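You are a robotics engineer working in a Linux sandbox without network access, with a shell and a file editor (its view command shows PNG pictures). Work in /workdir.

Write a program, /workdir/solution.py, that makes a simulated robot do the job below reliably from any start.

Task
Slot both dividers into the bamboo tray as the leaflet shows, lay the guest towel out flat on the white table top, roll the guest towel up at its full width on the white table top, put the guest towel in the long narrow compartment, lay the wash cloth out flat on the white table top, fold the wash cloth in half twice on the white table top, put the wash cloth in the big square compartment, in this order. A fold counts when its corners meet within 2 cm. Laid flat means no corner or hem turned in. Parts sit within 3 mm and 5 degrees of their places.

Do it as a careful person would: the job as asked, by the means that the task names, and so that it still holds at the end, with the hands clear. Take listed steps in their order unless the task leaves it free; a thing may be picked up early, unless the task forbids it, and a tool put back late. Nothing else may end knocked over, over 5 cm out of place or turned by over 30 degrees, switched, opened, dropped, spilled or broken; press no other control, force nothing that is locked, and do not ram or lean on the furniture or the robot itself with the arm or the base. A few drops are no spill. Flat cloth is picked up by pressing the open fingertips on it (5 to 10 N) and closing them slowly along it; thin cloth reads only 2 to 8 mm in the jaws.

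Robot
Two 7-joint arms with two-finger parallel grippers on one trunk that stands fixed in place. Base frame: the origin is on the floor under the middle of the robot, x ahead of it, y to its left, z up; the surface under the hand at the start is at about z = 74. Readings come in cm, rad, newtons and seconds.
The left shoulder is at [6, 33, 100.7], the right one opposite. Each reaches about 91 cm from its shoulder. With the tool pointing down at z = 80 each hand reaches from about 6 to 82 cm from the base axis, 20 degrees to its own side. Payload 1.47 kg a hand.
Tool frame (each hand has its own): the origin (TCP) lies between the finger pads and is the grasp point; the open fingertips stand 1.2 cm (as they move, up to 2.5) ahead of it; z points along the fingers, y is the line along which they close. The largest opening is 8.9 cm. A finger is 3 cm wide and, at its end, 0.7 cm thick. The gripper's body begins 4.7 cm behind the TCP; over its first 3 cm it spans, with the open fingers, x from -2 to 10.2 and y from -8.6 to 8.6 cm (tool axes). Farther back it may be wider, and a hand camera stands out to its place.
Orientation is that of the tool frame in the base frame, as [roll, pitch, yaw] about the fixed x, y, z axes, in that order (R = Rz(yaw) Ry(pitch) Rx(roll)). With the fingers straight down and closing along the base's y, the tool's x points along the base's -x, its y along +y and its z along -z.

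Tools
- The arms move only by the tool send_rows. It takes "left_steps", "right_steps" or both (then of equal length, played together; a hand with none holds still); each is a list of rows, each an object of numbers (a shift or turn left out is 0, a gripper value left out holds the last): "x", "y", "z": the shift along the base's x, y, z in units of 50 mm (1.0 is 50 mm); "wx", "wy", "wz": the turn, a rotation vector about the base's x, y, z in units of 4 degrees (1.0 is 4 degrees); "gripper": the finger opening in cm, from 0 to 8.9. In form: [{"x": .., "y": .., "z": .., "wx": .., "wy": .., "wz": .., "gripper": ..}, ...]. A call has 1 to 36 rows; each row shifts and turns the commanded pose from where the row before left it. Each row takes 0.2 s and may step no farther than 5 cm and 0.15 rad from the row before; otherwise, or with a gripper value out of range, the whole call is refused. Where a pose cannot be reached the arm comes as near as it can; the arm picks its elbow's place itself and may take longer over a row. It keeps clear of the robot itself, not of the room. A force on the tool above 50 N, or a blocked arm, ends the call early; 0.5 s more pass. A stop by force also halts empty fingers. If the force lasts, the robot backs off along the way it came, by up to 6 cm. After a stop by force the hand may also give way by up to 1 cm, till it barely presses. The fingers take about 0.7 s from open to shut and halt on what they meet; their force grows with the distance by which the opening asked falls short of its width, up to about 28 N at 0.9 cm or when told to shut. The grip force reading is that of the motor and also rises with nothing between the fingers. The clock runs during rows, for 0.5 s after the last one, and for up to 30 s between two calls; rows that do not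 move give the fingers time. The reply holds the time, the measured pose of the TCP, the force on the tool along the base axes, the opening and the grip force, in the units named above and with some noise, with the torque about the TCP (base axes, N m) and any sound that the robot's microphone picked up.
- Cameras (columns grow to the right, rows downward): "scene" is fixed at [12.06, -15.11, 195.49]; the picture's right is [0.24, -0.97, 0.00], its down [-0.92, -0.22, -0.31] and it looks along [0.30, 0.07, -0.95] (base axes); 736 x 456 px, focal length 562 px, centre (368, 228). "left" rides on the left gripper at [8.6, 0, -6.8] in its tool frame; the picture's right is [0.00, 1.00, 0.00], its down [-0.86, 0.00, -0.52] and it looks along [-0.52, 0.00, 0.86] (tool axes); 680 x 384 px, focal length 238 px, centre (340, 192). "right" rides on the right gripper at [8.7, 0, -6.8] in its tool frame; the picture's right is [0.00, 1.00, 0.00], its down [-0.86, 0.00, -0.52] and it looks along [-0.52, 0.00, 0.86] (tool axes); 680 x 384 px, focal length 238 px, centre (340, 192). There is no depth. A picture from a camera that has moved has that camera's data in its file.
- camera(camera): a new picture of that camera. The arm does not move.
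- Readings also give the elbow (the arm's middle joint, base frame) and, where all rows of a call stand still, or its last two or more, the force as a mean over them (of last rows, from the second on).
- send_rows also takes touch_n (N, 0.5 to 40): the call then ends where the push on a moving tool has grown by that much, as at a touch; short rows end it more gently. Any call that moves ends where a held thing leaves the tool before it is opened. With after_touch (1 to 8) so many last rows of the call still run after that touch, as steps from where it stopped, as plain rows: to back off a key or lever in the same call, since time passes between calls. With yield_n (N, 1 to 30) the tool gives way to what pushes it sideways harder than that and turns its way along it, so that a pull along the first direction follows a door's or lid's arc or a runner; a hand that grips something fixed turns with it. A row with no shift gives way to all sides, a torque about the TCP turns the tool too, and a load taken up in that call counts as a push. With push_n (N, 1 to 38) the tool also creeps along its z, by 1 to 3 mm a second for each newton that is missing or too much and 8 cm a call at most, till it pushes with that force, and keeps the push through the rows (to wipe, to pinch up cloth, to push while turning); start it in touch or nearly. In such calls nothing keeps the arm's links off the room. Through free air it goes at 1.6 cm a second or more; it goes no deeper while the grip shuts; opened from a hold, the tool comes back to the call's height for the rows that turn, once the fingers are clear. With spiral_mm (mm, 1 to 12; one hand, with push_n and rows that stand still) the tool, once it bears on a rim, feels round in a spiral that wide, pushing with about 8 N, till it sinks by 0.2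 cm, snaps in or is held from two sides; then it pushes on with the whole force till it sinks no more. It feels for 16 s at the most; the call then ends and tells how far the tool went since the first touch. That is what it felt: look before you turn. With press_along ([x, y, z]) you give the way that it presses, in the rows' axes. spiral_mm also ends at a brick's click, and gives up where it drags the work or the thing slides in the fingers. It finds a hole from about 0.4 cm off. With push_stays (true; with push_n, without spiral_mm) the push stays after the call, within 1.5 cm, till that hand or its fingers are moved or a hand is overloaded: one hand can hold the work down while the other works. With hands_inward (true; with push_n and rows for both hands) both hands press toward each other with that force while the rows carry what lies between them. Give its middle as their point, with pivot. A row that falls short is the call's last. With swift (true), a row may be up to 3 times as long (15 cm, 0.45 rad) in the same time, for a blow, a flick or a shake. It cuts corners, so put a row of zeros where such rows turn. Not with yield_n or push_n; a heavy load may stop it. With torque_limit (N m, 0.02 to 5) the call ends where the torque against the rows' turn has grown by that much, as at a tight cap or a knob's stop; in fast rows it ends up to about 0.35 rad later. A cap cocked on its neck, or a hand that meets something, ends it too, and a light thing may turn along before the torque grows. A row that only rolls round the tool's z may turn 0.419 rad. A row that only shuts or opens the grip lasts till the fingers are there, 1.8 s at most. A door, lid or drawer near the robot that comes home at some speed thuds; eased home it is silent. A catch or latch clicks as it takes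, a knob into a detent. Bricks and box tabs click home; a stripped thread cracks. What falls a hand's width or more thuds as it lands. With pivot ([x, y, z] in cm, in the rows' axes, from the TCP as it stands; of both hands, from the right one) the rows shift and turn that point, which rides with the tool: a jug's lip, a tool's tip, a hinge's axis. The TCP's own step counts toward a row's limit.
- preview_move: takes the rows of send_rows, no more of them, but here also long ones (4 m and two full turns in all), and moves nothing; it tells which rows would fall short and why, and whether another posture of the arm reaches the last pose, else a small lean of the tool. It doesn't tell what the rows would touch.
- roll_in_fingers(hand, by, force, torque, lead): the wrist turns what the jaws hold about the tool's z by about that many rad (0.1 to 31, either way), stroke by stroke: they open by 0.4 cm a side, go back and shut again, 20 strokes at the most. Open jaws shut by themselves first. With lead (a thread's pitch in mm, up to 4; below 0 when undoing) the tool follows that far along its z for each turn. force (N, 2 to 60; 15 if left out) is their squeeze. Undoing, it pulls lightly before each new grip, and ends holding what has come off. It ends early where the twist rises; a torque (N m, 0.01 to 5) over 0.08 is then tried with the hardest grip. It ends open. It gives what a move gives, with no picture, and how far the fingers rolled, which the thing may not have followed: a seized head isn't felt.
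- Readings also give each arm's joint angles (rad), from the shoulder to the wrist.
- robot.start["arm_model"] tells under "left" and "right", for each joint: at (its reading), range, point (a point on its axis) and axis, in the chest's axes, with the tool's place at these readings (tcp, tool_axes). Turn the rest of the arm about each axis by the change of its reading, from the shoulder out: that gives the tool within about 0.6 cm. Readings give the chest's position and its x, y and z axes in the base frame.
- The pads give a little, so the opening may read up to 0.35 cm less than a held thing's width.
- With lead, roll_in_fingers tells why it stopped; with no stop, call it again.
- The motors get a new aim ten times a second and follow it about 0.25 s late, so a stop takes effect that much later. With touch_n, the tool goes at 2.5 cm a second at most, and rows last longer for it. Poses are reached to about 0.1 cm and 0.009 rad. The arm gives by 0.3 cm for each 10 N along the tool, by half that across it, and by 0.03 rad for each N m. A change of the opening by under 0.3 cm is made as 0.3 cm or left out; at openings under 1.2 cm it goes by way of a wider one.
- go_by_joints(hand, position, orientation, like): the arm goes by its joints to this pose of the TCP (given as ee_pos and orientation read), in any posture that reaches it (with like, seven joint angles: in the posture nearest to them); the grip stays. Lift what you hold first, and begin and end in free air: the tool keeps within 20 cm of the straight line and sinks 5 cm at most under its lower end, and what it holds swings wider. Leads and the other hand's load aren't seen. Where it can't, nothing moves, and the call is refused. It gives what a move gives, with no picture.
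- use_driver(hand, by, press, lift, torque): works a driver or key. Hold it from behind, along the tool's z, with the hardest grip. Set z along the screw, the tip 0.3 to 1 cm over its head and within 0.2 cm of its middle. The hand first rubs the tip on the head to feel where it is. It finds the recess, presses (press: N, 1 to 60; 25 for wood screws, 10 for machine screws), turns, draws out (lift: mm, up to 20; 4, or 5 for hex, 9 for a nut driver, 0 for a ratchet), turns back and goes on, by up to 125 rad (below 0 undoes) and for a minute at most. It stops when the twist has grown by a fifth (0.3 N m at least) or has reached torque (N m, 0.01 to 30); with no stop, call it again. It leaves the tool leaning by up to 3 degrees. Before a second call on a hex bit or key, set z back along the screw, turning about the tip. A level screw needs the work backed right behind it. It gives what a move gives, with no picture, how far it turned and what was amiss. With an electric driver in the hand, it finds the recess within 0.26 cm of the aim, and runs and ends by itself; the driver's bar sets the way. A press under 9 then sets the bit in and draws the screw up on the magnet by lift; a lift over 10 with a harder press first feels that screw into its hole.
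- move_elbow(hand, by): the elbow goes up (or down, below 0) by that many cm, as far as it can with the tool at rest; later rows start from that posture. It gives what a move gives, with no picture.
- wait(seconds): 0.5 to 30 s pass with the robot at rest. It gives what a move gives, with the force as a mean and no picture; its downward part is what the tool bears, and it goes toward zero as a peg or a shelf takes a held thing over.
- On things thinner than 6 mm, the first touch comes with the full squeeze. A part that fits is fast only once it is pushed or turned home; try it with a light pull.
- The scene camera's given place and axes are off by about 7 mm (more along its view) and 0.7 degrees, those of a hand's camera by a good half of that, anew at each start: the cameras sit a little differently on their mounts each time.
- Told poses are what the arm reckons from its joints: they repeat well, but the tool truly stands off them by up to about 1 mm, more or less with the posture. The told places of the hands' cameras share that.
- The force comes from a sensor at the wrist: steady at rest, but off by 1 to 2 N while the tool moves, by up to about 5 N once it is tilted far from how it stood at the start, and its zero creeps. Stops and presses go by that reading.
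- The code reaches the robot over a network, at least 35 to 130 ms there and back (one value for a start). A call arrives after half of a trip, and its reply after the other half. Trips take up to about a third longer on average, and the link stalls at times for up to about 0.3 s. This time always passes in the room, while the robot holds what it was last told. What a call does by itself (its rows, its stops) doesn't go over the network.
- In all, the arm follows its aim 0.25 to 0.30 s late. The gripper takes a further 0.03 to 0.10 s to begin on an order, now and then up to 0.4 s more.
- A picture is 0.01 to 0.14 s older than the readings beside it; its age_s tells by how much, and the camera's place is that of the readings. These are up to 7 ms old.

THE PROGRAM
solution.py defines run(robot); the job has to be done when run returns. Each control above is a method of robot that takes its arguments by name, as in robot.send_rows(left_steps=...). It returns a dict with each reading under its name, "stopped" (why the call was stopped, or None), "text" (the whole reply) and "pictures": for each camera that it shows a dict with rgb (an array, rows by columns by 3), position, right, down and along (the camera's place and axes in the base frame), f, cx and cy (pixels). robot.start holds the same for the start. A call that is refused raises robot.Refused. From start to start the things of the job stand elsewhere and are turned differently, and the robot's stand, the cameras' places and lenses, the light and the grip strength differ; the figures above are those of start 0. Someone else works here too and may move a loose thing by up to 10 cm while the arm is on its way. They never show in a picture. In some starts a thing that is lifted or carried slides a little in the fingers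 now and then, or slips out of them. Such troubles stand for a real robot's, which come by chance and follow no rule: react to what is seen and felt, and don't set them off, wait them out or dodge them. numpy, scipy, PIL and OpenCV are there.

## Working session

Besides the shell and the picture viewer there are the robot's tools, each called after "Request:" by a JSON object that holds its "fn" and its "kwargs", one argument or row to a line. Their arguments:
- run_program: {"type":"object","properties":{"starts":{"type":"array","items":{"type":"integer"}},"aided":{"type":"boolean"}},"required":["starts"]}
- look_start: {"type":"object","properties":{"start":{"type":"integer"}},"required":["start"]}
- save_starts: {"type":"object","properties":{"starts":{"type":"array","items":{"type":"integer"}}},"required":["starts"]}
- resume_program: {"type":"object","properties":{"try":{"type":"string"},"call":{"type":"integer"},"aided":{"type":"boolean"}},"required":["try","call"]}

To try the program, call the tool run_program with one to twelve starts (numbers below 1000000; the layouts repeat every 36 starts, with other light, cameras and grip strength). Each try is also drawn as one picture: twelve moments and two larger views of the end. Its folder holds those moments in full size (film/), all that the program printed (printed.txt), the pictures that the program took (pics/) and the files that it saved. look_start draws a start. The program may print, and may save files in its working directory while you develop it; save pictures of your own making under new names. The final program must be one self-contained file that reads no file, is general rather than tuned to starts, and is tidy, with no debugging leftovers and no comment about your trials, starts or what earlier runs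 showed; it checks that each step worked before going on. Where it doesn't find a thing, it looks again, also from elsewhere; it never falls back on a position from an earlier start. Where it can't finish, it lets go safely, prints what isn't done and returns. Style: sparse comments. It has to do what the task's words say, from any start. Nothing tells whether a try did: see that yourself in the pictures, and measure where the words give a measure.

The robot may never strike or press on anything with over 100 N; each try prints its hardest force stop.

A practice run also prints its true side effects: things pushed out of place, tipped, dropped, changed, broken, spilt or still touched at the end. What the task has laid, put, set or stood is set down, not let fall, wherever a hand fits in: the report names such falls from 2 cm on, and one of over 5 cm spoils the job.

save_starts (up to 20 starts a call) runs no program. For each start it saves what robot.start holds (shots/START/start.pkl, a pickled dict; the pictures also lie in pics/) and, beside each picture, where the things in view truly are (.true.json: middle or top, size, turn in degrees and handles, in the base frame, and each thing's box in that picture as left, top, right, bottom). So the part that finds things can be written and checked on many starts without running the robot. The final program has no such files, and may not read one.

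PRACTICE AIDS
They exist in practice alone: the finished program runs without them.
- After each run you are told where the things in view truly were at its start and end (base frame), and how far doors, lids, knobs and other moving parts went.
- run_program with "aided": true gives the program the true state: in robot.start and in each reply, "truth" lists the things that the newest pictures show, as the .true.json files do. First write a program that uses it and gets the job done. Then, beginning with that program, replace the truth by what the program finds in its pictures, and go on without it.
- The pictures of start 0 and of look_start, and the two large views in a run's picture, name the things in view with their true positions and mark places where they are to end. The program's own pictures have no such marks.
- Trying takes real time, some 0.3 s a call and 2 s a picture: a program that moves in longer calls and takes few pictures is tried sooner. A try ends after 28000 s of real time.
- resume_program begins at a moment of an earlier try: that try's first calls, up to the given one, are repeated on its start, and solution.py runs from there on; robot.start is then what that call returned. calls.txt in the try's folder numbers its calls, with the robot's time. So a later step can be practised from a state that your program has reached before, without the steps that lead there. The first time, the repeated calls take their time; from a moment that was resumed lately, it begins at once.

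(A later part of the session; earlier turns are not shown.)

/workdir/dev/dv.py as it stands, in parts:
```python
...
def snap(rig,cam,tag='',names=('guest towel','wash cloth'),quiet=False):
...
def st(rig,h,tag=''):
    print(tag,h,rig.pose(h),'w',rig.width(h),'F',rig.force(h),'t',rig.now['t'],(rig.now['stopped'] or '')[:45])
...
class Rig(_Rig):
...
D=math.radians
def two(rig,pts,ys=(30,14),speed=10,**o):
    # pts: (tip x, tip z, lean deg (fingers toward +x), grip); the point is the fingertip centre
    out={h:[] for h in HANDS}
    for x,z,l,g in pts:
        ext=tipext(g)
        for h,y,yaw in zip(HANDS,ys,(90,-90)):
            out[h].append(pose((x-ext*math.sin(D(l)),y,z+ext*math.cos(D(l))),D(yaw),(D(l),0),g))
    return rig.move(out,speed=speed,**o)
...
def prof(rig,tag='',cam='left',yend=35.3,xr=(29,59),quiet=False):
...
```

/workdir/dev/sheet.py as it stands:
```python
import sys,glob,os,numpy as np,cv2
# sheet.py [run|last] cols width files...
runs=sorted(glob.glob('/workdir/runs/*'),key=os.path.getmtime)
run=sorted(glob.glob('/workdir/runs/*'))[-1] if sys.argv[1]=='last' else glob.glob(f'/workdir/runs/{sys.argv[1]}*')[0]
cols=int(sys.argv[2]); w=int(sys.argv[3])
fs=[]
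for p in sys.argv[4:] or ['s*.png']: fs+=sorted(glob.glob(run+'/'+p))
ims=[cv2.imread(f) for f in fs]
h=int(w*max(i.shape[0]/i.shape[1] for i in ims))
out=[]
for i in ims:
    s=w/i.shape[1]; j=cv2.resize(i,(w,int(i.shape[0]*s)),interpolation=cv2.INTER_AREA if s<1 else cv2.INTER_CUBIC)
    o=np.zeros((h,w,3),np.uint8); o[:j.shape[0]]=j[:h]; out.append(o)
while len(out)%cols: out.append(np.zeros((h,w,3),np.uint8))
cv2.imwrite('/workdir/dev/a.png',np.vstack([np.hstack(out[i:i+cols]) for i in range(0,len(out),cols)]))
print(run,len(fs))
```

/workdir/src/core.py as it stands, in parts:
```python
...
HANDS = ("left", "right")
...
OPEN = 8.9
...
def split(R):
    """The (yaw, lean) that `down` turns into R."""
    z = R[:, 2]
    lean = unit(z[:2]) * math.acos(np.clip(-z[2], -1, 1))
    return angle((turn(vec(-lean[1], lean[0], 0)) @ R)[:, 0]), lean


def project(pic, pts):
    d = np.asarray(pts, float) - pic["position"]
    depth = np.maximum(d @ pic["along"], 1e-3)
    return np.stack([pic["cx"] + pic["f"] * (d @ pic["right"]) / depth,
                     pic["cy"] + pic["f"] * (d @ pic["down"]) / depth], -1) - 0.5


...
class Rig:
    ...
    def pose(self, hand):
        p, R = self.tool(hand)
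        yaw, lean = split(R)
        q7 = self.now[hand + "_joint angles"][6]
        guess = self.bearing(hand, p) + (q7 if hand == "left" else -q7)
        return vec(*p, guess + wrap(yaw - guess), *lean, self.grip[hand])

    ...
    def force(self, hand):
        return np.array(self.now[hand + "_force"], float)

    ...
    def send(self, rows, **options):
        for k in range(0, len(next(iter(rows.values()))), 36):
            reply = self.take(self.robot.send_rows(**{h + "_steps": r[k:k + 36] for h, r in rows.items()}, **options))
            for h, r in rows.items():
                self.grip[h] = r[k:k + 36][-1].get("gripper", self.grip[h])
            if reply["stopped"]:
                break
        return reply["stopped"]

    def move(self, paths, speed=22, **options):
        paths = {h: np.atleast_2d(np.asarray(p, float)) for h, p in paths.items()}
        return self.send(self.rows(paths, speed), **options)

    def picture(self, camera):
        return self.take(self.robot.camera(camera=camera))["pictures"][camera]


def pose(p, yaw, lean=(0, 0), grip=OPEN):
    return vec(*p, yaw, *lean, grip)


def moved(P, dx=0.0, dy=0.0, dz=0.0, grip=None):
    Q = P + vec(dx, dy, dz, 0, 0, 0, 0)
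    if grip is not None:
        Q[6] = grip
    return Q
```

View /workdir/dev/a.png

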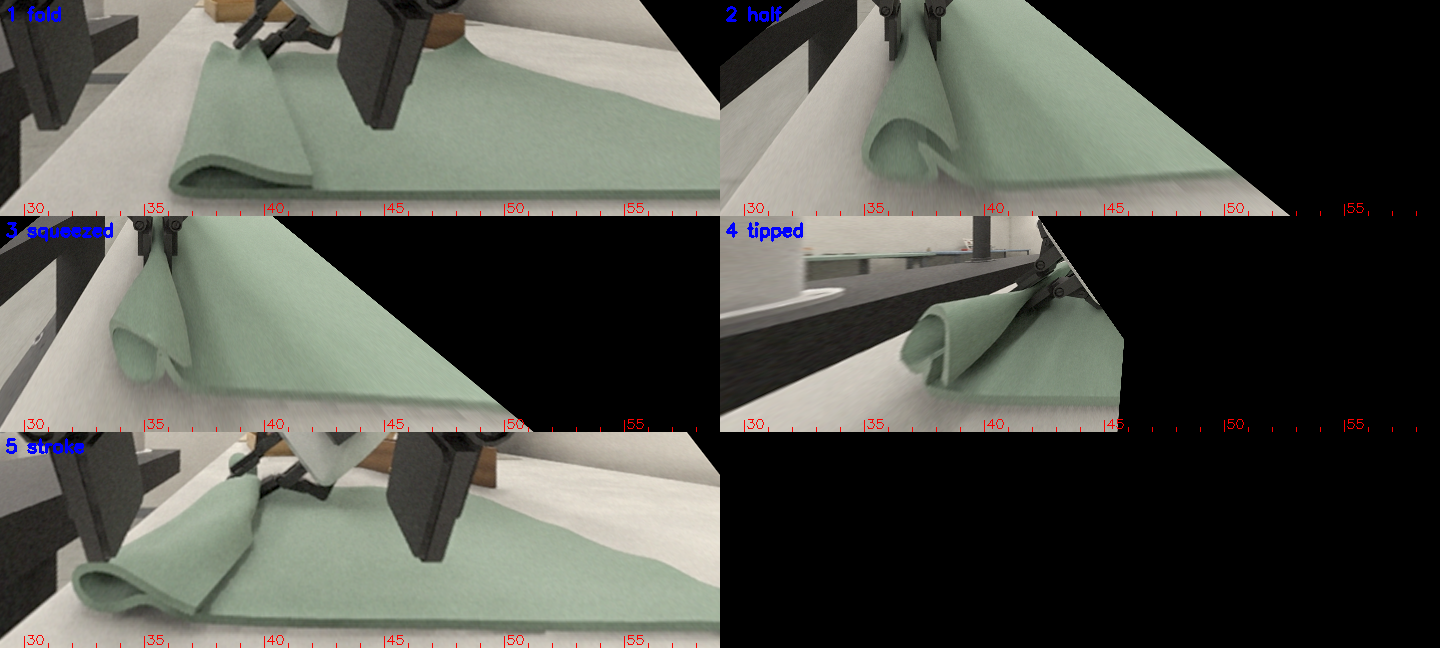

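```bash
cd /workdir; cat > solution.py <<'E'
import sys; sys.path.insert(0,'/workdir/dev')
from dv import *
def run(robot):
    rig=Rig(robot); t0=time.time()
    rig.grip={'left':0,'right':0}
    two(rig,[(41,75.9,-45,1.5),(41,75.9,-45,1.5),(44,77,-45,1.5),(44,82,0,2)])
    print([l for l in rig.now['text'].split('\n') if not l.startswith(('left_','right_','chest'))], rig.now['stopped'])
    st(rig,'left'); st(rig,'right')
    for g in (0,2,3,4.5,6,7.5,8.9):
        rig.move({'left':[pose((45,48,80),D(90),(0,0),g),pose((45,48,77.2),D(90),(0,0),g)]} if g else {'left':[pose((45,30,86),D(90),(0,0),g),pose((45,48,86),D(90),(0,0),g),pose((45,48,77.2),D(90),(0,0),g)]})
        rig.move({'left':pose((45,48,74),D(90),(0,0),g)},speed=.7,touch_n=2)
        print(g,rig.pose('left')[2],rig.force('left')[2],end='; ')
E
```

```text
(no output)
```

Request:
{"fn": "resume_program", "kwargs": {
  "try": "runs/015_start0",
  "call": 57,
  "aided": true
}}

```text
start 0: the program ran to its end; ended at 182 s after 15 calls; force stops 0; side effects: guest towel is still touched; picture: runs/016_start0/film.png
truly, at the start (base frame, cm): bamboo tray middle [51.0, -46.8, 76.2], turned 173.0 degrees; long divider middle [62.0, -7.1, 76.9], turned -108.0 degrees; short divider middle [57.7, -5.6, 76.9], turned -108.0 degrees; guest towel middle [42.9, 31.3, 76.1], its own corners [[31.7, 27.8, 74.5], [45.3, 20.8, 76.9], [54.7, 21.0, 74.8], [34.2, 34.5, 78.6]], 29% lying open; white table top top [64.0, -5.0, 74.0], turned -90.0 degrees; long narrow compartment top [61.0, -47.9, 74.6], turned 173.0 degrees; wash cloth middle [69.7, 21.9, 76.0], its own corners [[74.3, 9.0, 74.3], [72.3, 23.0, 74.3], [72.8, 32.5, 74.3], [59.4, 19.0, 74.8]], 32% lying open; big square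 compartment top [46.8, -39.7, 74.6], turned 173.0 degrees; divider rack middle [59.8, -7.1, 74.9], turned -108.0 degrees; leaflet middle [84.8, -44.9, 87.3], turned -91.0 degrees
truly, at the end (base frame, cm): bamboo tray middle [51.0, -46.8, 76.2], turned 173.0 degrees; long divider middle [62.0, -7.1, 76.9], turned -108.0 degrees; short divider middle [57.7, -5.6, 76.9], turned -108.0 degrees; guest towel middle [50.6, 21.5, 74.5], its own corners [[67.2, 8.8, 76.9], [69.1, 35.0, 74.8], [41.9, 35.4, 74.9], [43.9, 8.9, 76.0]], 83% lying open; white table top top [64.0, -5.0, 74.0], turned -90.0 degrees; long narrow compartment top [61.0, -47.9, 74.6], turned 173.0 degrees; wash cloth middle [87.0, 50.3, 75.8], its own corners [[84.6, 39.0, 74.8], [89.4, 47.2, 74.3], [91.9, 59.1, 74.3], [79.8, 43.4, 74.7]], 36% lying open; big square compartment top [46.8, -39.7, 74.6], turned 173.0 degrees; divider rack middle [59.8, -7.1, 74.9], turned -108.0 degrees
['t: 154.1', 'right hand out of reach, approached as far as the arm can: row 1 (row 1: the arm is stretched; short by 0.4 cm and 0.017 rad)', "left joints allow a turn about the tool's z of: [5.585, -2.269]", "right joints allow a turn about the tool's z of: [0.698, -5.411]"] None
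 left [42.76 29.98 77.69  1.57 -0.79 -0.01  2.  ] w 1.48 F [ 0.1  0.6 -0.3] t 154.1 
 right [42.43 13.82 77.51 -1.57 -0.78  0.01  2.  ] w 1.48 F [-0.9 -0.3  0.3] t 154.1 
0 76.44 0.4; 2 76.56 0.5; 3 76.51 0.4; 4.5 76.37 0.6; 6 76.11 0.2; 7.5 75.74 0.3; 8.9 75.24 0.3;
```

```bash
cd /workdir; python3 - <<'E'
s=open('/workdir/src/core.py').read()
s=s.replace('''            if reply["stopped"]:
                break
        return reply["stopped"]
''','''            short = [key for key in reply if "out of reach" in key]
            if reply["stopped"] or short:
                return reply["stopped"] or short[0]
        return None
''')
s=s.replace('''def pose(p, yaw''','''def tip_reach(opening):
    """How far the fingertips stand ahead of the TCP."""
    return float(np.interp(opening, [0, 2, 3, 4.5, 6, 7.5, OPEN], [2.5, 2.55, 2.5, 2.36, 2.1, 1.73, 1.23]))


def pose(p, yaw''')
open('/workdir/src/core.py','w').write(s)
E
cat >> dev/dv.py <<'E'
def palm(rig,pts,ys=(29.5,14.5),g=4,speed=6,lean=0,**o):
    out={h:[pose((x-tip_reach(g)*math.sin(D(lean)),y,z+tip_reach(g)*math.cos(D(lean))+1.5*abs(math.sin(D(lean)))),0,(D(lean),0),g) for x,z in pts] for h,y in zip(HANDS,ys)}
    return rig.move(out,speed=speed,**o)
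def green(rgb):
    f=cv2.GaussianBlur(rgb,(0,0),1).astype(float)+4
    return (np.log(f[...,1]/f[...,0])>0.06)
def side(rig,x,tag='',yend=35.3,**k):
    L=rig.pose('left')
    rig.move({'left':[moved(L,dz=3),pose((x,40,85),D(90),(0,-.3)),pose((x,40,80.5),D(90),(0,-.45))]},speed=24)
    pic=rig.picture('left') if 0 else None
    prof(rig,tag,yend=yend,xr=(round(x)-12,round(x)+12),**k)
    pic=rig.now['pictures']['left']; m=green(pic['rgb'])
    xs=np.arange(x-10,x+10,.05); nose=x+10
    for z in (74.5,74.9,75.3,75.7):
        uv=project(pic,np.stack([xs,0*xs+yend-.7,0*xs+z],-1)).round().astype(int)
        ok=(uv[:,0]>=0)&(uv[:,0]<680)&(uv[:,1]>=0)&(uv[:,1]<384); g=np.zeros(len(xs),bool); g[ok]=m[uv[ok,1],uv[ok,0]]
        if g.any(): nose=min(nose,xs[g.argmax()])
    rig.move({'left':[pose((x,40,85),D(90),(0,-.3)),moved(L,dz=3)]},speed=24)
    return nose
E
cat > solution.py <<'E'
import sys; sys.path.insert(0,'/workdir/dev')
from dv import *
def run(robot):
    rig=Rig(robot); t0=time.time()
    rig.grip={'left':0,'right':0}
    two(rig,[(41,75.9,-40,1.5),(41,75.9,-40,1.5),(43.5,76.5,-20,1.5),(44,82,0,2)])
    palm(rig,[(38,82)],speed=20)
    x=side(rig,38,'fold'); print(x)
    for h in (75.3,75.6,75.9,76.2):
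        palm(rig,[(x-1.5,80),(x-1.5,h-.3)],speed=15)
        palm(rig,[(x+.5,h),(x+6,h+.2),(x+6.5,80)])
        x=side(rig,x+4,'rub'); print(x)
    print(time.time()-t0)
E
```

```text
(no output)
```

Request:
{"fn": "resume_program", "kwargs": {
  "try": "runs/015_start0",
  "call": 57,
  "aided": true
}}

```text
start 0: the program ran to its end; ended at 216 s after 25 calls; force stops 0; side effects: none; picture: runs/017_start0/film.png
truly, at the start (base frame, cm): bamboo tray middle [51.0, -46.8, 76.2], turned 173.0 degrees; long divider middle [62.0, -7.1, 76.9], turned -108.0 degrees; short divider middle [57.7, -5.6, 76.9], turned -108.0 degrees; guest towel middle [42.9, 31.3, 76.1], its own corners [[31.7, 27.8, 74.5], [45.3, 20.8, 76.9], [54.7, 21.0, 74.8], [34.2, 34.5, 78.6]], 29% lying open; white table top top [64.0, -5.0, 74.0], turned -90.0 degrees; long narrow compartment top [61.0, -47.9, 74.6], turned 173.0 degrees; wash cloth middle [69.7, 21.9, 76.0], its own corners [[74.3, 9.0, 74.3], [72.3, 23.0, 74.3], [72.8, 32.5, 74.3], [59.4, 19.0, 74.8]], 32% lying open; big square compartment top [46.8, -39.7, 74.6], turned 173.0 degrees; divider rack middle [59.8, -7.1, 74.9], turned -108.0 degrees; leaflet middle [84.8, -44.9, 87.3], turned -91.0 degrees
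truly, at the end (base frame, cm): bamboo tray middle [51.0, -46.8, 76.2], turned 173.0 degrees; long divider middle [62.0, -7.1, 76.9], turned -108.0 degrees; short divider middle [57.7, -5.6, 76.9], turned -108.0 degrees; guest towel middle [56.7, 21.4, 74.8], its own corners [[67.3, 9.0, 77.5], [70.9, 34.4, 74.8], [53.7, 35.5, 75.2], [53.0, 8.0, 76.5]], 58% lying open; white table top top [64.0, -5.0, 74.0], turned -90.0 degrees; long narrow compartment top [61.0, -47.9, 74.6], turned 173.0 degrees; wash cloth middle [87.0, 50.3, 75.8], its own corners [[84.6, 39.0, 74.8], [89.4, 47.2, 74.3], [91.9, 59.1, 74.3], [79.8, 43.4, 74.7]], 36% lying open; big square compartment top [46.8, -39.7, 74.6], turned 173.0 degrees; divider rack middle [59.8, -7.1, 74.9], turned -108.0 degrees
1 fold 76.9 [(67.2, 76.9), (69.1, 74.8), (42.3, 74.9), (44.5, 74.9)] {'lies_open': 0.83} 8.84
36.250000000000114
2 rub 76.9 [(67.2, 76.9), (69.1, 74.8), (48.0, 75.1), (49.0, 76.2)] {'lies_open': 0.69} 8.88
41.60000000000028
3 rub 76.9 [(67.2, 76.9), (69.4, 74.8), (50.0, 75.6), (51.7, 76.8)] {'lies_open': 0.61} 8.88
44.099999999999795
4 rub 77.0 [(67.1, 77.0), (69.6, 74.8), (52.1, 75.3), (52.1, 76.6)] {'lies_open': 0.59} 8.88
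46.24999999999933
5 rub 77.5 [(67.3, 77.5), (70.9, 74.8), (53.7, 75.2), (53.0, 76.5)] {'lies_open': 0.58} 8.84
47.949999999998894
92.18483805656433
```

```bash
cd /workdir; python3 dev/sheet.py last 3 500
```

```text
/workdir/runs/017_start0 5
```

View /workdir/dev/a.png

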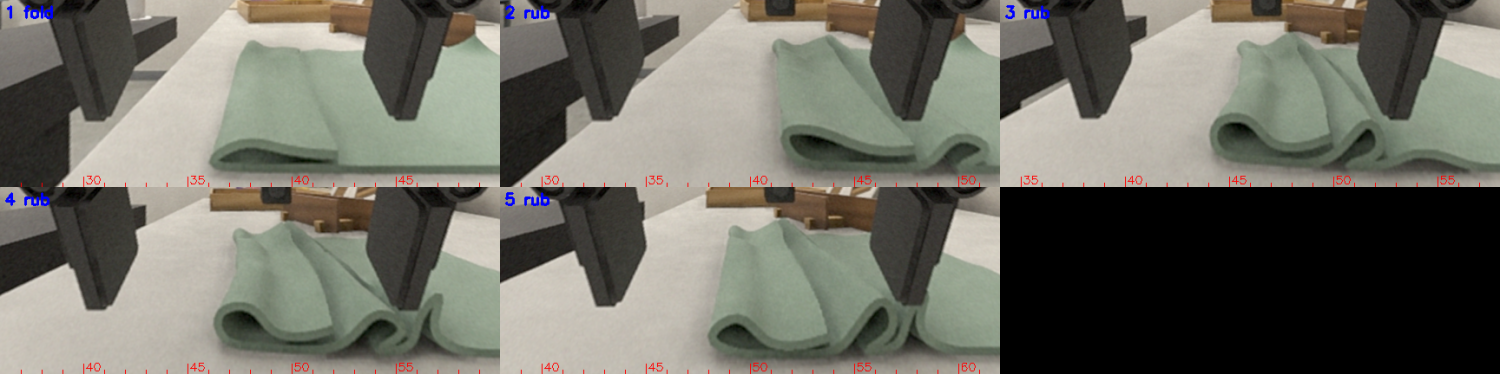

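```bash
cd /workdir; cat >> dev/dv.py <<'E'
def jaw(xr,zr,l,g,real=None):
    # from the rear finger's inner tip edge to the middle between the tips
    w=g if real is None else real
    return (xr+w/2*math.cos(D(l)),zr+w/2*math.sin(D(l)),l,g)
E
cat > solution.py <<'E'
import sys; sys.path.insert(0,'/workdir/dev')
from dv import *
def flip(rig,xn,b,h,l0=25,g=4.0,back=5):
    zr=74.1+.7*math.sin(D(l0)); gs=0.45*(h/0.75)
    two(rig,[jaw(xn-1.5,80,l0,g),jaw(xn-1,zr,l0,g),jaw(xn-.1,zr,l0,g)],speed=15)
    pts=[]
    for gg in np.linspace(g,0,9)[1:]:
        w=max(gg,gs); pts.append(jaw(xn-.1+(g-w)*.3,max(zr,74.1+gs*.8-w*math.sin(D(l0))),l0,gg,w))
    two(rig,pts+[pts[-1]]*2,speed=15); prof(rig,'grip',xr=(28,52))
    r=b-1.6; px=xn+b-back
    two(rig,[(xn+1-back*.3,74.6+r*.7,10,0),(px,74.8+r,-15,0)],speed=8); prof(rig,'up',xr=(28,52))
    two(rig,[(px+r*.6,75+r*.75,-35,0),(px+r*.95,75.2+r*.3,-45,0)],speed=8); prof(rig,'over',xr=(28,52))
    x,z=px+r*.95,75.5+r*.3
    two(rig,[(x,z,-45,gs+1),(x,z,-45,gs+1),(x+2.5,z+1.2,-25,gs+1),(x+3,82,0,3)],speed=10)
def run(robot):
    rig=Rig(robot); t0=time.time()
    x=36.25
    flip(rig,x,6,1.5,back=6)
    x=side(rig,40,'flip'); print(x)
    flip(rig,x,6,2.2,g=4.5,back=6)
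    x=side(rig,40,'flip'); print(x)
    print(time.time()-t0)
E
sed -n 56,66p runs/017_start0/calls.txt | tr '\n' ';'
```

```text
56 150.7 s send_rows;57 153.3 s send_rows;58 156.1 s send_rows;59 159.5 s send_rows;60 163.4 s send_rows;61 163.5 s camera;62 167.3 s send_rows;63 168.9 s send_rows;64 172.2 s send_rows;65 176.1 s send_rows;66 176.2 s camera;
```

Request:
{"fn": "resume_program", "kwargs": {
  "try": "runs/017_start0",
  "call": 59,
  "aided": true
}}

```text
start 0: the program ran to its end; ended at 207 s after 22 calls; force stops 0; side effects: none; picture: runs/018_start0/film.png
truly, at the start (base frame, cm): bamboo tray middle [51.0, -46.8, 76.2], turned 173.0 degrees; long divider middle [62.0, -7.1, 76.9], turned -108.0 degrees; short divider middle [57.7, -5.6, 76.9], turned -108.0 degrees; guest towel middle [42.9, 31.3, 76.1], its own corners [[31.7, 27.8, 74.5], [45.3, 20.8, 76.9], [54.7, 21.0, 74.8], [34.2, 34.5, 78.6]], 29% lying open; white table top top [64.0, -5.0, 74.0], turned -90.0 degrees; long narrow compartment top [61.0, -47.9, 74.6], turned 173.0 degrees; wash cloth middle [69.7, 21.9, 76.0], its own corners [[74.3, 9.0, 74.3], [72.3, 23.0, 74.3], [72.8, 32.5, 74.3], [59.4, 19.0, 74.8]], 32% lying open; big square compartment top [46.8, -39.7, 74.6], turned 173.0 degrees; divider rack middle [59.8, -7.1, 74.9], turned -108.0 degrees; leaflet middle [84.8, -44.9, 87.3], turned -91.0 degrees
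truly, at the end (base frame, cm): bamboo tray middle [51.0, -46.8, 76.2], turned 173.0 degrees; long divider middle [62.0, -7.1, 76.9], turned -108.0 degrees; short divider middle [57.7, -5.6, 76.9], turned -108.0 degrees; guest towel middle [43.5, 21.4, 74.4], its own corners [[61.6, 7.1, 74.7], [62.3, 34.6, 74.8], [32.0, 36.2, 74.9], [37.2, 8.8, 74.9]], 84% lying open; white table top top [64.0, -5.0, 74.0], turned -90.0 degrees; long narrow compartment top [61.0, -47.9, 74.6], turned 173.0 degrees; wash cloth middle [87.0, 50.3, 75.8], its own corners [[84.6, 39.0, 74.8], [89.4, 47.2, 74.3], [91.9, 59.1, 74.3], [79.8, 43.4, 74.7]], 36% lying open; big square compartment top [46.8, -39.7, 74.6], turned 173.0 degrees; divider rack middle [59.8, -7.1, 74.9], turned -108.0 degrees
1 grip 76.9 [(67.2, 76.9), (69.1, 74.8), (41.2, 74.9), (43.3, 74.9)] {'lies_open': 0.83} 0.72
2 up 80.2 [(65.3, 74.7), (66.6, 74.8), (38.4, 75.7), (40.1, 75.1)] {'lies_open': 0.79} 0.52
3 over 77.5 [(65.2, 74.7), (66.5, 74.8), (38.6, 74.9), (42.0, 74.9)] {'lies_open': 0.73} 0.52
4 flip 75.9 [(65.2, 74.7), (66.5, 74.8), (37.1, 74.9), (41.6, 74.9)] {'lies_open': 0.84} 8.88
32.45000000000003
STOP 186.7 left hand out of reach, approached as far as the arm can
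5 grip 76.2 [(65.2, 74.7), (66.5, 74.8), (36.9, 75.1), (40.1, 74.9)] {'lies_open': 0.84} 0.44
6 up 80.5 [(61.6, 74.7), (62.3, 74.8), (33.6, 76.6), (36.6, 74.9)] {'lies_open': 0.78} 0.44
7 over 78.1 [(61.6, 74.7), (62.3, 74.8), (36.6, 74.7), (37.7, 74.9)] {'lies_open': 0.73} 0.44
8 flip 75.9 [(61.6, 74.7), (62.3, 74.8), (32.0, 74.9), (37.2, 74.9)] {'lies_open': 0.84} 8.88
30.0
111.4689245223999
```

```bash
cd /workdir; python3 dev/sheet.py last 4 420
```

```text
/workdir/runs/018_start0 8
```

View /workdir/dev/a.png

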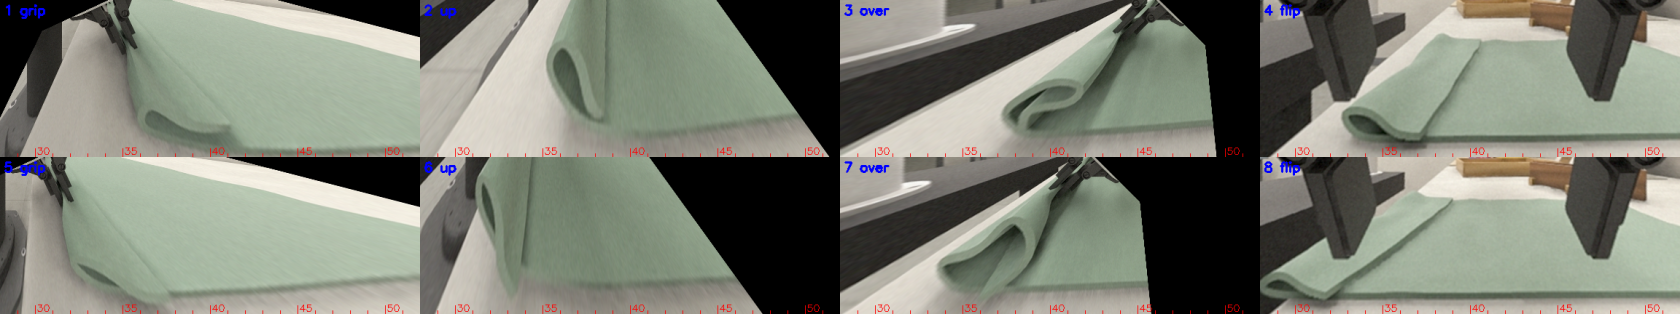

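```bash
cd /workdir; cat > solution.py <<'E'
import sys; sys.path.insert(0,'/workdir/dev')
from dv import *
def flip(rig,xn,b,h,l0=25,g=4.0,back=5,extra=1.0):
    zr=74.1+.7*math.sin(D(l0)); gs=0.4*(h/0.75)
    two(rig,[jaw(xn-1.5,80,l0,g),jaw(xn-1,zr,l0,g),jaw(xn-.1,zr,l0,g)],speed=15)
    pts=[]
    for gg in np.linspace(g,0,9)[1:]:
        w=max(gg,gs); pts.append(jaw(xn-.1+(g-w)*.3,max(zr,74.1+gs*.8-w*math.sin(D(l0))),l0,gg,w))
    two(rig,pts+[pts[-1]]*2,speed=15); prof(rig,'grip',xr=(28,52))
    r=b-1.6+extra; px=xn+b-back
    two(rig,[(xn+1-back*.3,74.6+r*.7,10,0),(px,74.8+r,-15,0),(px+r*.7,75+r*.7,-35,0),(px+r+.5,75.3+gs*.4,-42,0)],speed=8); prof(rig,'over',xr=(28,52))
    x,z=px+r+.5,75.4+gs*.4
    two(rig,[(x,z,-42,gs+.6),(x,z,-42,gs+.6),(x+2.2,z+.6,-42,gs+.6)],speed=6); prof(rig,'out',xr=(28,52))
    two(rig,[(x+3.5,z+2,-25,gs+.6),(x+3,82,0,3)],speed=12)
def run(robot):
    rig=Rig(robot); t0=time.time()
    x=36.25
    flip(rig,x,6,1.5,back=6.5)
    x=side(rig,40,'flip'); print(x)
    flip(rig,x,6.5,2.2,g=4.5,back=6.5,extra=.5)
    x=side(rig,40,'flip'); print(x)
    print(time.time()-t0)
E
```

```text
(no output)
```

Request:
{"fn": "resume_program", "kwargs": {
  "try": "runs/017_start0",
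  "call": 59,
  "aided": true
}}

```text
start 0: the program ran to its end; ended at 204 s after 22 calls; force stops 0; side effects: none; picture: runs/019_start0/film.png
truly, at the start (base frame, cm): bamboo tray middle [51.0, -46.8, 76.2], turned 173.0 degrees; long divider middle [62.0, -7.1, 76.9], turned -108.0 degrees; short divider middle [57.7, -5.6, 76.9], turned -108.0 degrees; guest towel middle [42.9, 31.3, 76.1], its own corners [[31.7, 27.8, 74.5], [45.3, 20.8, 76.9], [54.7, 21.0, 74.8], [34.2, 34.5, 78.6]], 29% lying open; white table top top [64.0, -5.0, 74.0], turned -90.0 degrees; long narrow compartment top [61.0, -47.9, 74.6], turned 173.0 degrees; wash cloth middle [69.7, 21.9, 76.0], its own corners [[74.3, 9.0, 74.3], [72.3, 23.0, 74.3], [72.8, 32.5, 74.3], [59.4, 19.0, 74.8]], 32% lying open; big square compartment top [46.8, -39.7, 74.6], turned 173.0 degrees; divider rack middle [59.8, -7.1, 74.9], turned -108.0 degrees; leaflet middle [84.8, -44.9, 87.3], turned -91.0 degrees
truly, at the end (base frame, cm): bamboo tray middle [51.0, -46.8, 76.2], turned 173.0 degrees; long divider middle [62.0, -7.1, 76.9], turned -108.0 degrees; short divider middle [57.7, -5.6, 76.9], turned -108.0 degrees; guest towel middle [46.3, 20.9, 75.0], its own corners [[59.4, 5.8, 74.7], [61.0, 33.3, 74.8], [43.7, 35.2, 76.0], [43.1, 8.5, 75.5]], 57% lying open; white table top top [64.0, -5.0, 74.0], turned -90.0 degrees; long narrow compartment top [61.0, -47.9, 74.6], turned 173.0 degrees; wash cloth middle [87.0, 50.3, 75.8], its own corners [[84.6, 39.0, 74.8], [89.4, 47.2, 74.3], [91.9, 59.1, 74.3], [79.8, 43.4, 74.7]], 36% lying open; big square compartment top [46.8, -39.7, 74.6], turned 173.0 degrees; divider rack middle [59.8, -7.1, 74.9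], turned -108.0 degrees
1 grip 76.9 [(67.2, 76.9), (69.1, 74.8), (41.1, 74.9), (43.3, 74.9)] {'lies_open': 0.83} 0.72
2 over 77.6 [(64.3, 74.7), (65.8, 74.8), (38.8, 74.9), (39.9, 74.9)] {'lies_open': 0.71} 0.52
STOP 178.4 right hand out of reach, approached as far as the arm can
3 out 77.7 [(64.3, 74.7), (65.8, 74.8), (38.8, 74.9), (39.8, 74.9)] {'lies_open': 0.71} 1.44
4 flip 77.3 [(64.3, 74.7), (65.8, 74.8), (38.8, 74.9), (39.8, 75.1)] {'lies_open': 0.7} 8.88
37.60000000000011
5 grip 77.5 [(64.3, 74.7), (65.8, 74.8), (38.9, 75.2), (39.5, 75.6)] {'lies_open': 0.71} 0.72
STOP 195.4 right hand out of reach, approached as far as the arm can
6 over 77.4 [(59.4, 74.7), (61.6, 74.8), (43.9, 76.2), (42.9, 75.4)] {'lies_open': 0.57} 0.64
STOP 196.9 right hand out of reach, approached as far as the arm can
7 out 77.4 [(59.4, 74.7), (61.0, 74.8), (43.3, 76.1), (42.3, 75.4)] {'lies_open': 0.57} 1.72
8 flip 77.4 [(59.4, 74.7), (61.0, 74.8), (43.7, 76.0), (43.1, 75.5)] {'lies_open': 0.57} 8.88
38.45000000000012
101.74931788444519
```

```bash
cd /workdir; python3 dev/sheet.py last 4 420
```

```text
/workdir/runs/019_start0 8
```

View /workdir/dev/a.png

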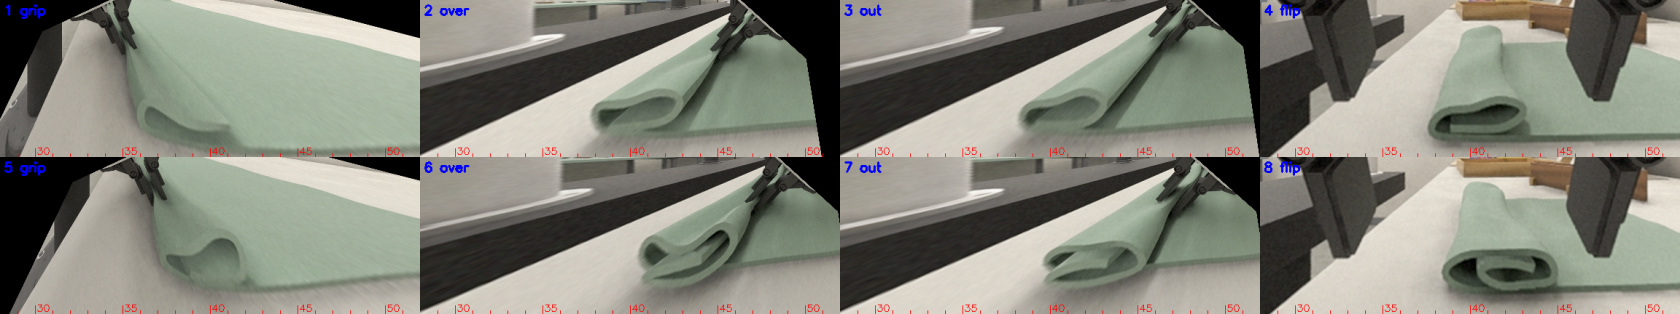

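```bash
cd /workdir; python3 - <<'E'
s=open('/workdir/solution.py').read()
s=s[:s.index('def run')]+'''def run(robot):
    rig=Rig(robot); t0=time.time()
    x=38.45
    for b,h,g in ((6,2.9,5),(6.5,3.3,5.5),(7,3.6,6)):
        flip(rig,x,b,h,g=g,back=b+(x-35),extra=.3)
        x=side(rig,39,'flip'); print(x)
    rig.move({'left':pose((42,24,100),0,(.54,0)),'right':pose((40,-15,100),0)})
    snap(rig,'left')
    print(time.time()-t0)
'''
s=s.replace("; prof(rig,'out',xr=(28,52))","")
open('/workdir/solution.py','w').write(s)
E
tail -1 runs/019_start0/calls.txt
```

```text
81 203.5 s send_rows
```

Request:
{"fn": "resume_program", "kwargs": {
  "try": "runs/019_start0",
  "call": 81,
  "aided": true
}}

```text
start 0: the program ran to its end; ended at 260 s after 32 calls; force stops 0; side effects: none; picture: runs/020_start0/film.png
truly, at the start (base frame, cm): bamboo tray middle [51.0, -46.8, 76.2], turned 173.0 degrees; long divider middle [62.0, -7.1, 76.9], turned -108.0 degrees; short divider middle [57.7, -5.6, 76.9], turned -108.0 degrees; guest towel middle [42.9, 31.3, 76.1], its own corners [[31.7, 27.8, 74.5], [45.3, 20.8, 76.9], [54.7, 21.0, 74.8], [34.2, 34.5, 78.6]], 29% lying open; white table top top [64.0, -5.0, 74.0], turned -90.0 degrees; long narrow compartment top [61.0, -47.9, 74.6], turned 173.0 degrees; wash cloth middle [69.7, 21.9, 76.0], its own corners [[74.3, 9.0, 74.3], [72.3, 23.0, 74.3], [72.8, 32.5, 74.3], [59.4, 19.0, 74.8]], 32% lying open; big square compartment top [46.8, -39.7, 74.6], turned 173.0 degrees; divider rack middle [59.8, -7.1, 74.9], turned -108.0 degrees; leaflet middle [84.8, -44.9, 87.3], turned -91.0 degrees
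truly, at the end (base frame, cm): bamboo tray middle [51.0, -46.8, 76.2], turned 173.0 degrees; long divider middle [62.0, -7.1, 76.9], turned -108.0 degrees; short divider middle [57.7, -5.6, 76.9], turned -108.0 degrees; guest towel middle [39.8, 20.7, 75.9], its own corners [[36.9, 5.3, 74.3], [41.3, 32.5, 74.3], [38.1, 35.6, 77.4], [40.5, 8.2, 75.4]], 27% lying open; white table top top [64.0, -5.0, 74.0], turned -90.0 degrees; long narrow compartment top [61.0, -47.9, 74.6], turned 173.0 degrees; wash cloth middle [87.0, 50.3, 75.8], its own corners [[84.6, 39.0, 74.8], [89.4, 47.2, 74.3], [91.9, 59.1, 74.3], [79.8, 43.4, 74.7]], 36% lying open; big square compartment top [46.8, -39.7, 74.6], turned 173.0 degrees; divider rack middle [59.8, -7.1, 74.9], turned -108.0 degrees
1 grip 77.6 [(59.1, 74.7), (60.4, 74.8), (42.6, 75.5), (41.9, 75.3)] {'lies_open': 0.56} 0.96
2 over 77.8 [(50.6, 74.7), (52.0, 74.8), (37.6, 75.4), (38.6, 75.5)] {'lies_open': 0.42} 0.8
STOP 215.0 right hand out of reach, approached as far as the arm can
3 flip 77.6 [(50.5, 74.7), (52.3, 74.8), (38.3, 75.3), (38.9, 75.5)] {'lies_open': 0.41} 8.88
36.55000000000011
4 grip 78.3 [(50.1, 74.7), (52.4, 74.8), (37.4, 76.1), (38.3, 76.6)] {'lies_open': 0.4} 1.48
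5 over 78.6 [(43.8, 74.6), (46.0, 74.8), (41.4, 77.2), (42.1, 76.4)] {'lies_open': 0.25} 1.4
STOP 233.2 right hand out of reach, approached as far as the arm can
6 flip 77.7 [(46.9, 74.5), (49.6, 74.9), (42.3, 75.1), (41.3, 75.9)] {'lies_open': 0.31} 8.88
37.250000000000114
7 grip 78.5 [(46.5, 74.5), (49.6, 74.8), (42.2, 75.0), (40.8, 75.5)] {'lies_open': 0.29} 0.64
8 over 78.5 [(37.6, 74.4), (41.4, 74.2), (38.9, 77.0), (40.1, 75.9)] {'lies_open': 0.2} 0.52
STOP 250.6 right hand out of reach, approached as far as the arm can
9 flip 78.5 [(36.9, 74.3), (41.3, 74.3), (38.1, 77.4), (40.5, 75.4)] {'lies_open': 0.27} 8.88
36.60000000000011
10  {'centre': [39.8, 20.7, 75.9], 'top_z': 78.5, 'own_corners': [[36.9, 5.3, 74.3], [41.3, 32.5, 74.3], [38.1, 35.6, 77.4], [40.5, 8.2, 75.4]], 'lies_open': 0.27}
140.28237915039062
```

```bash
cd /workdir; python3 dev/sheet.py last 3 480
```

```text
/workdir/runs/020_start0 10
```

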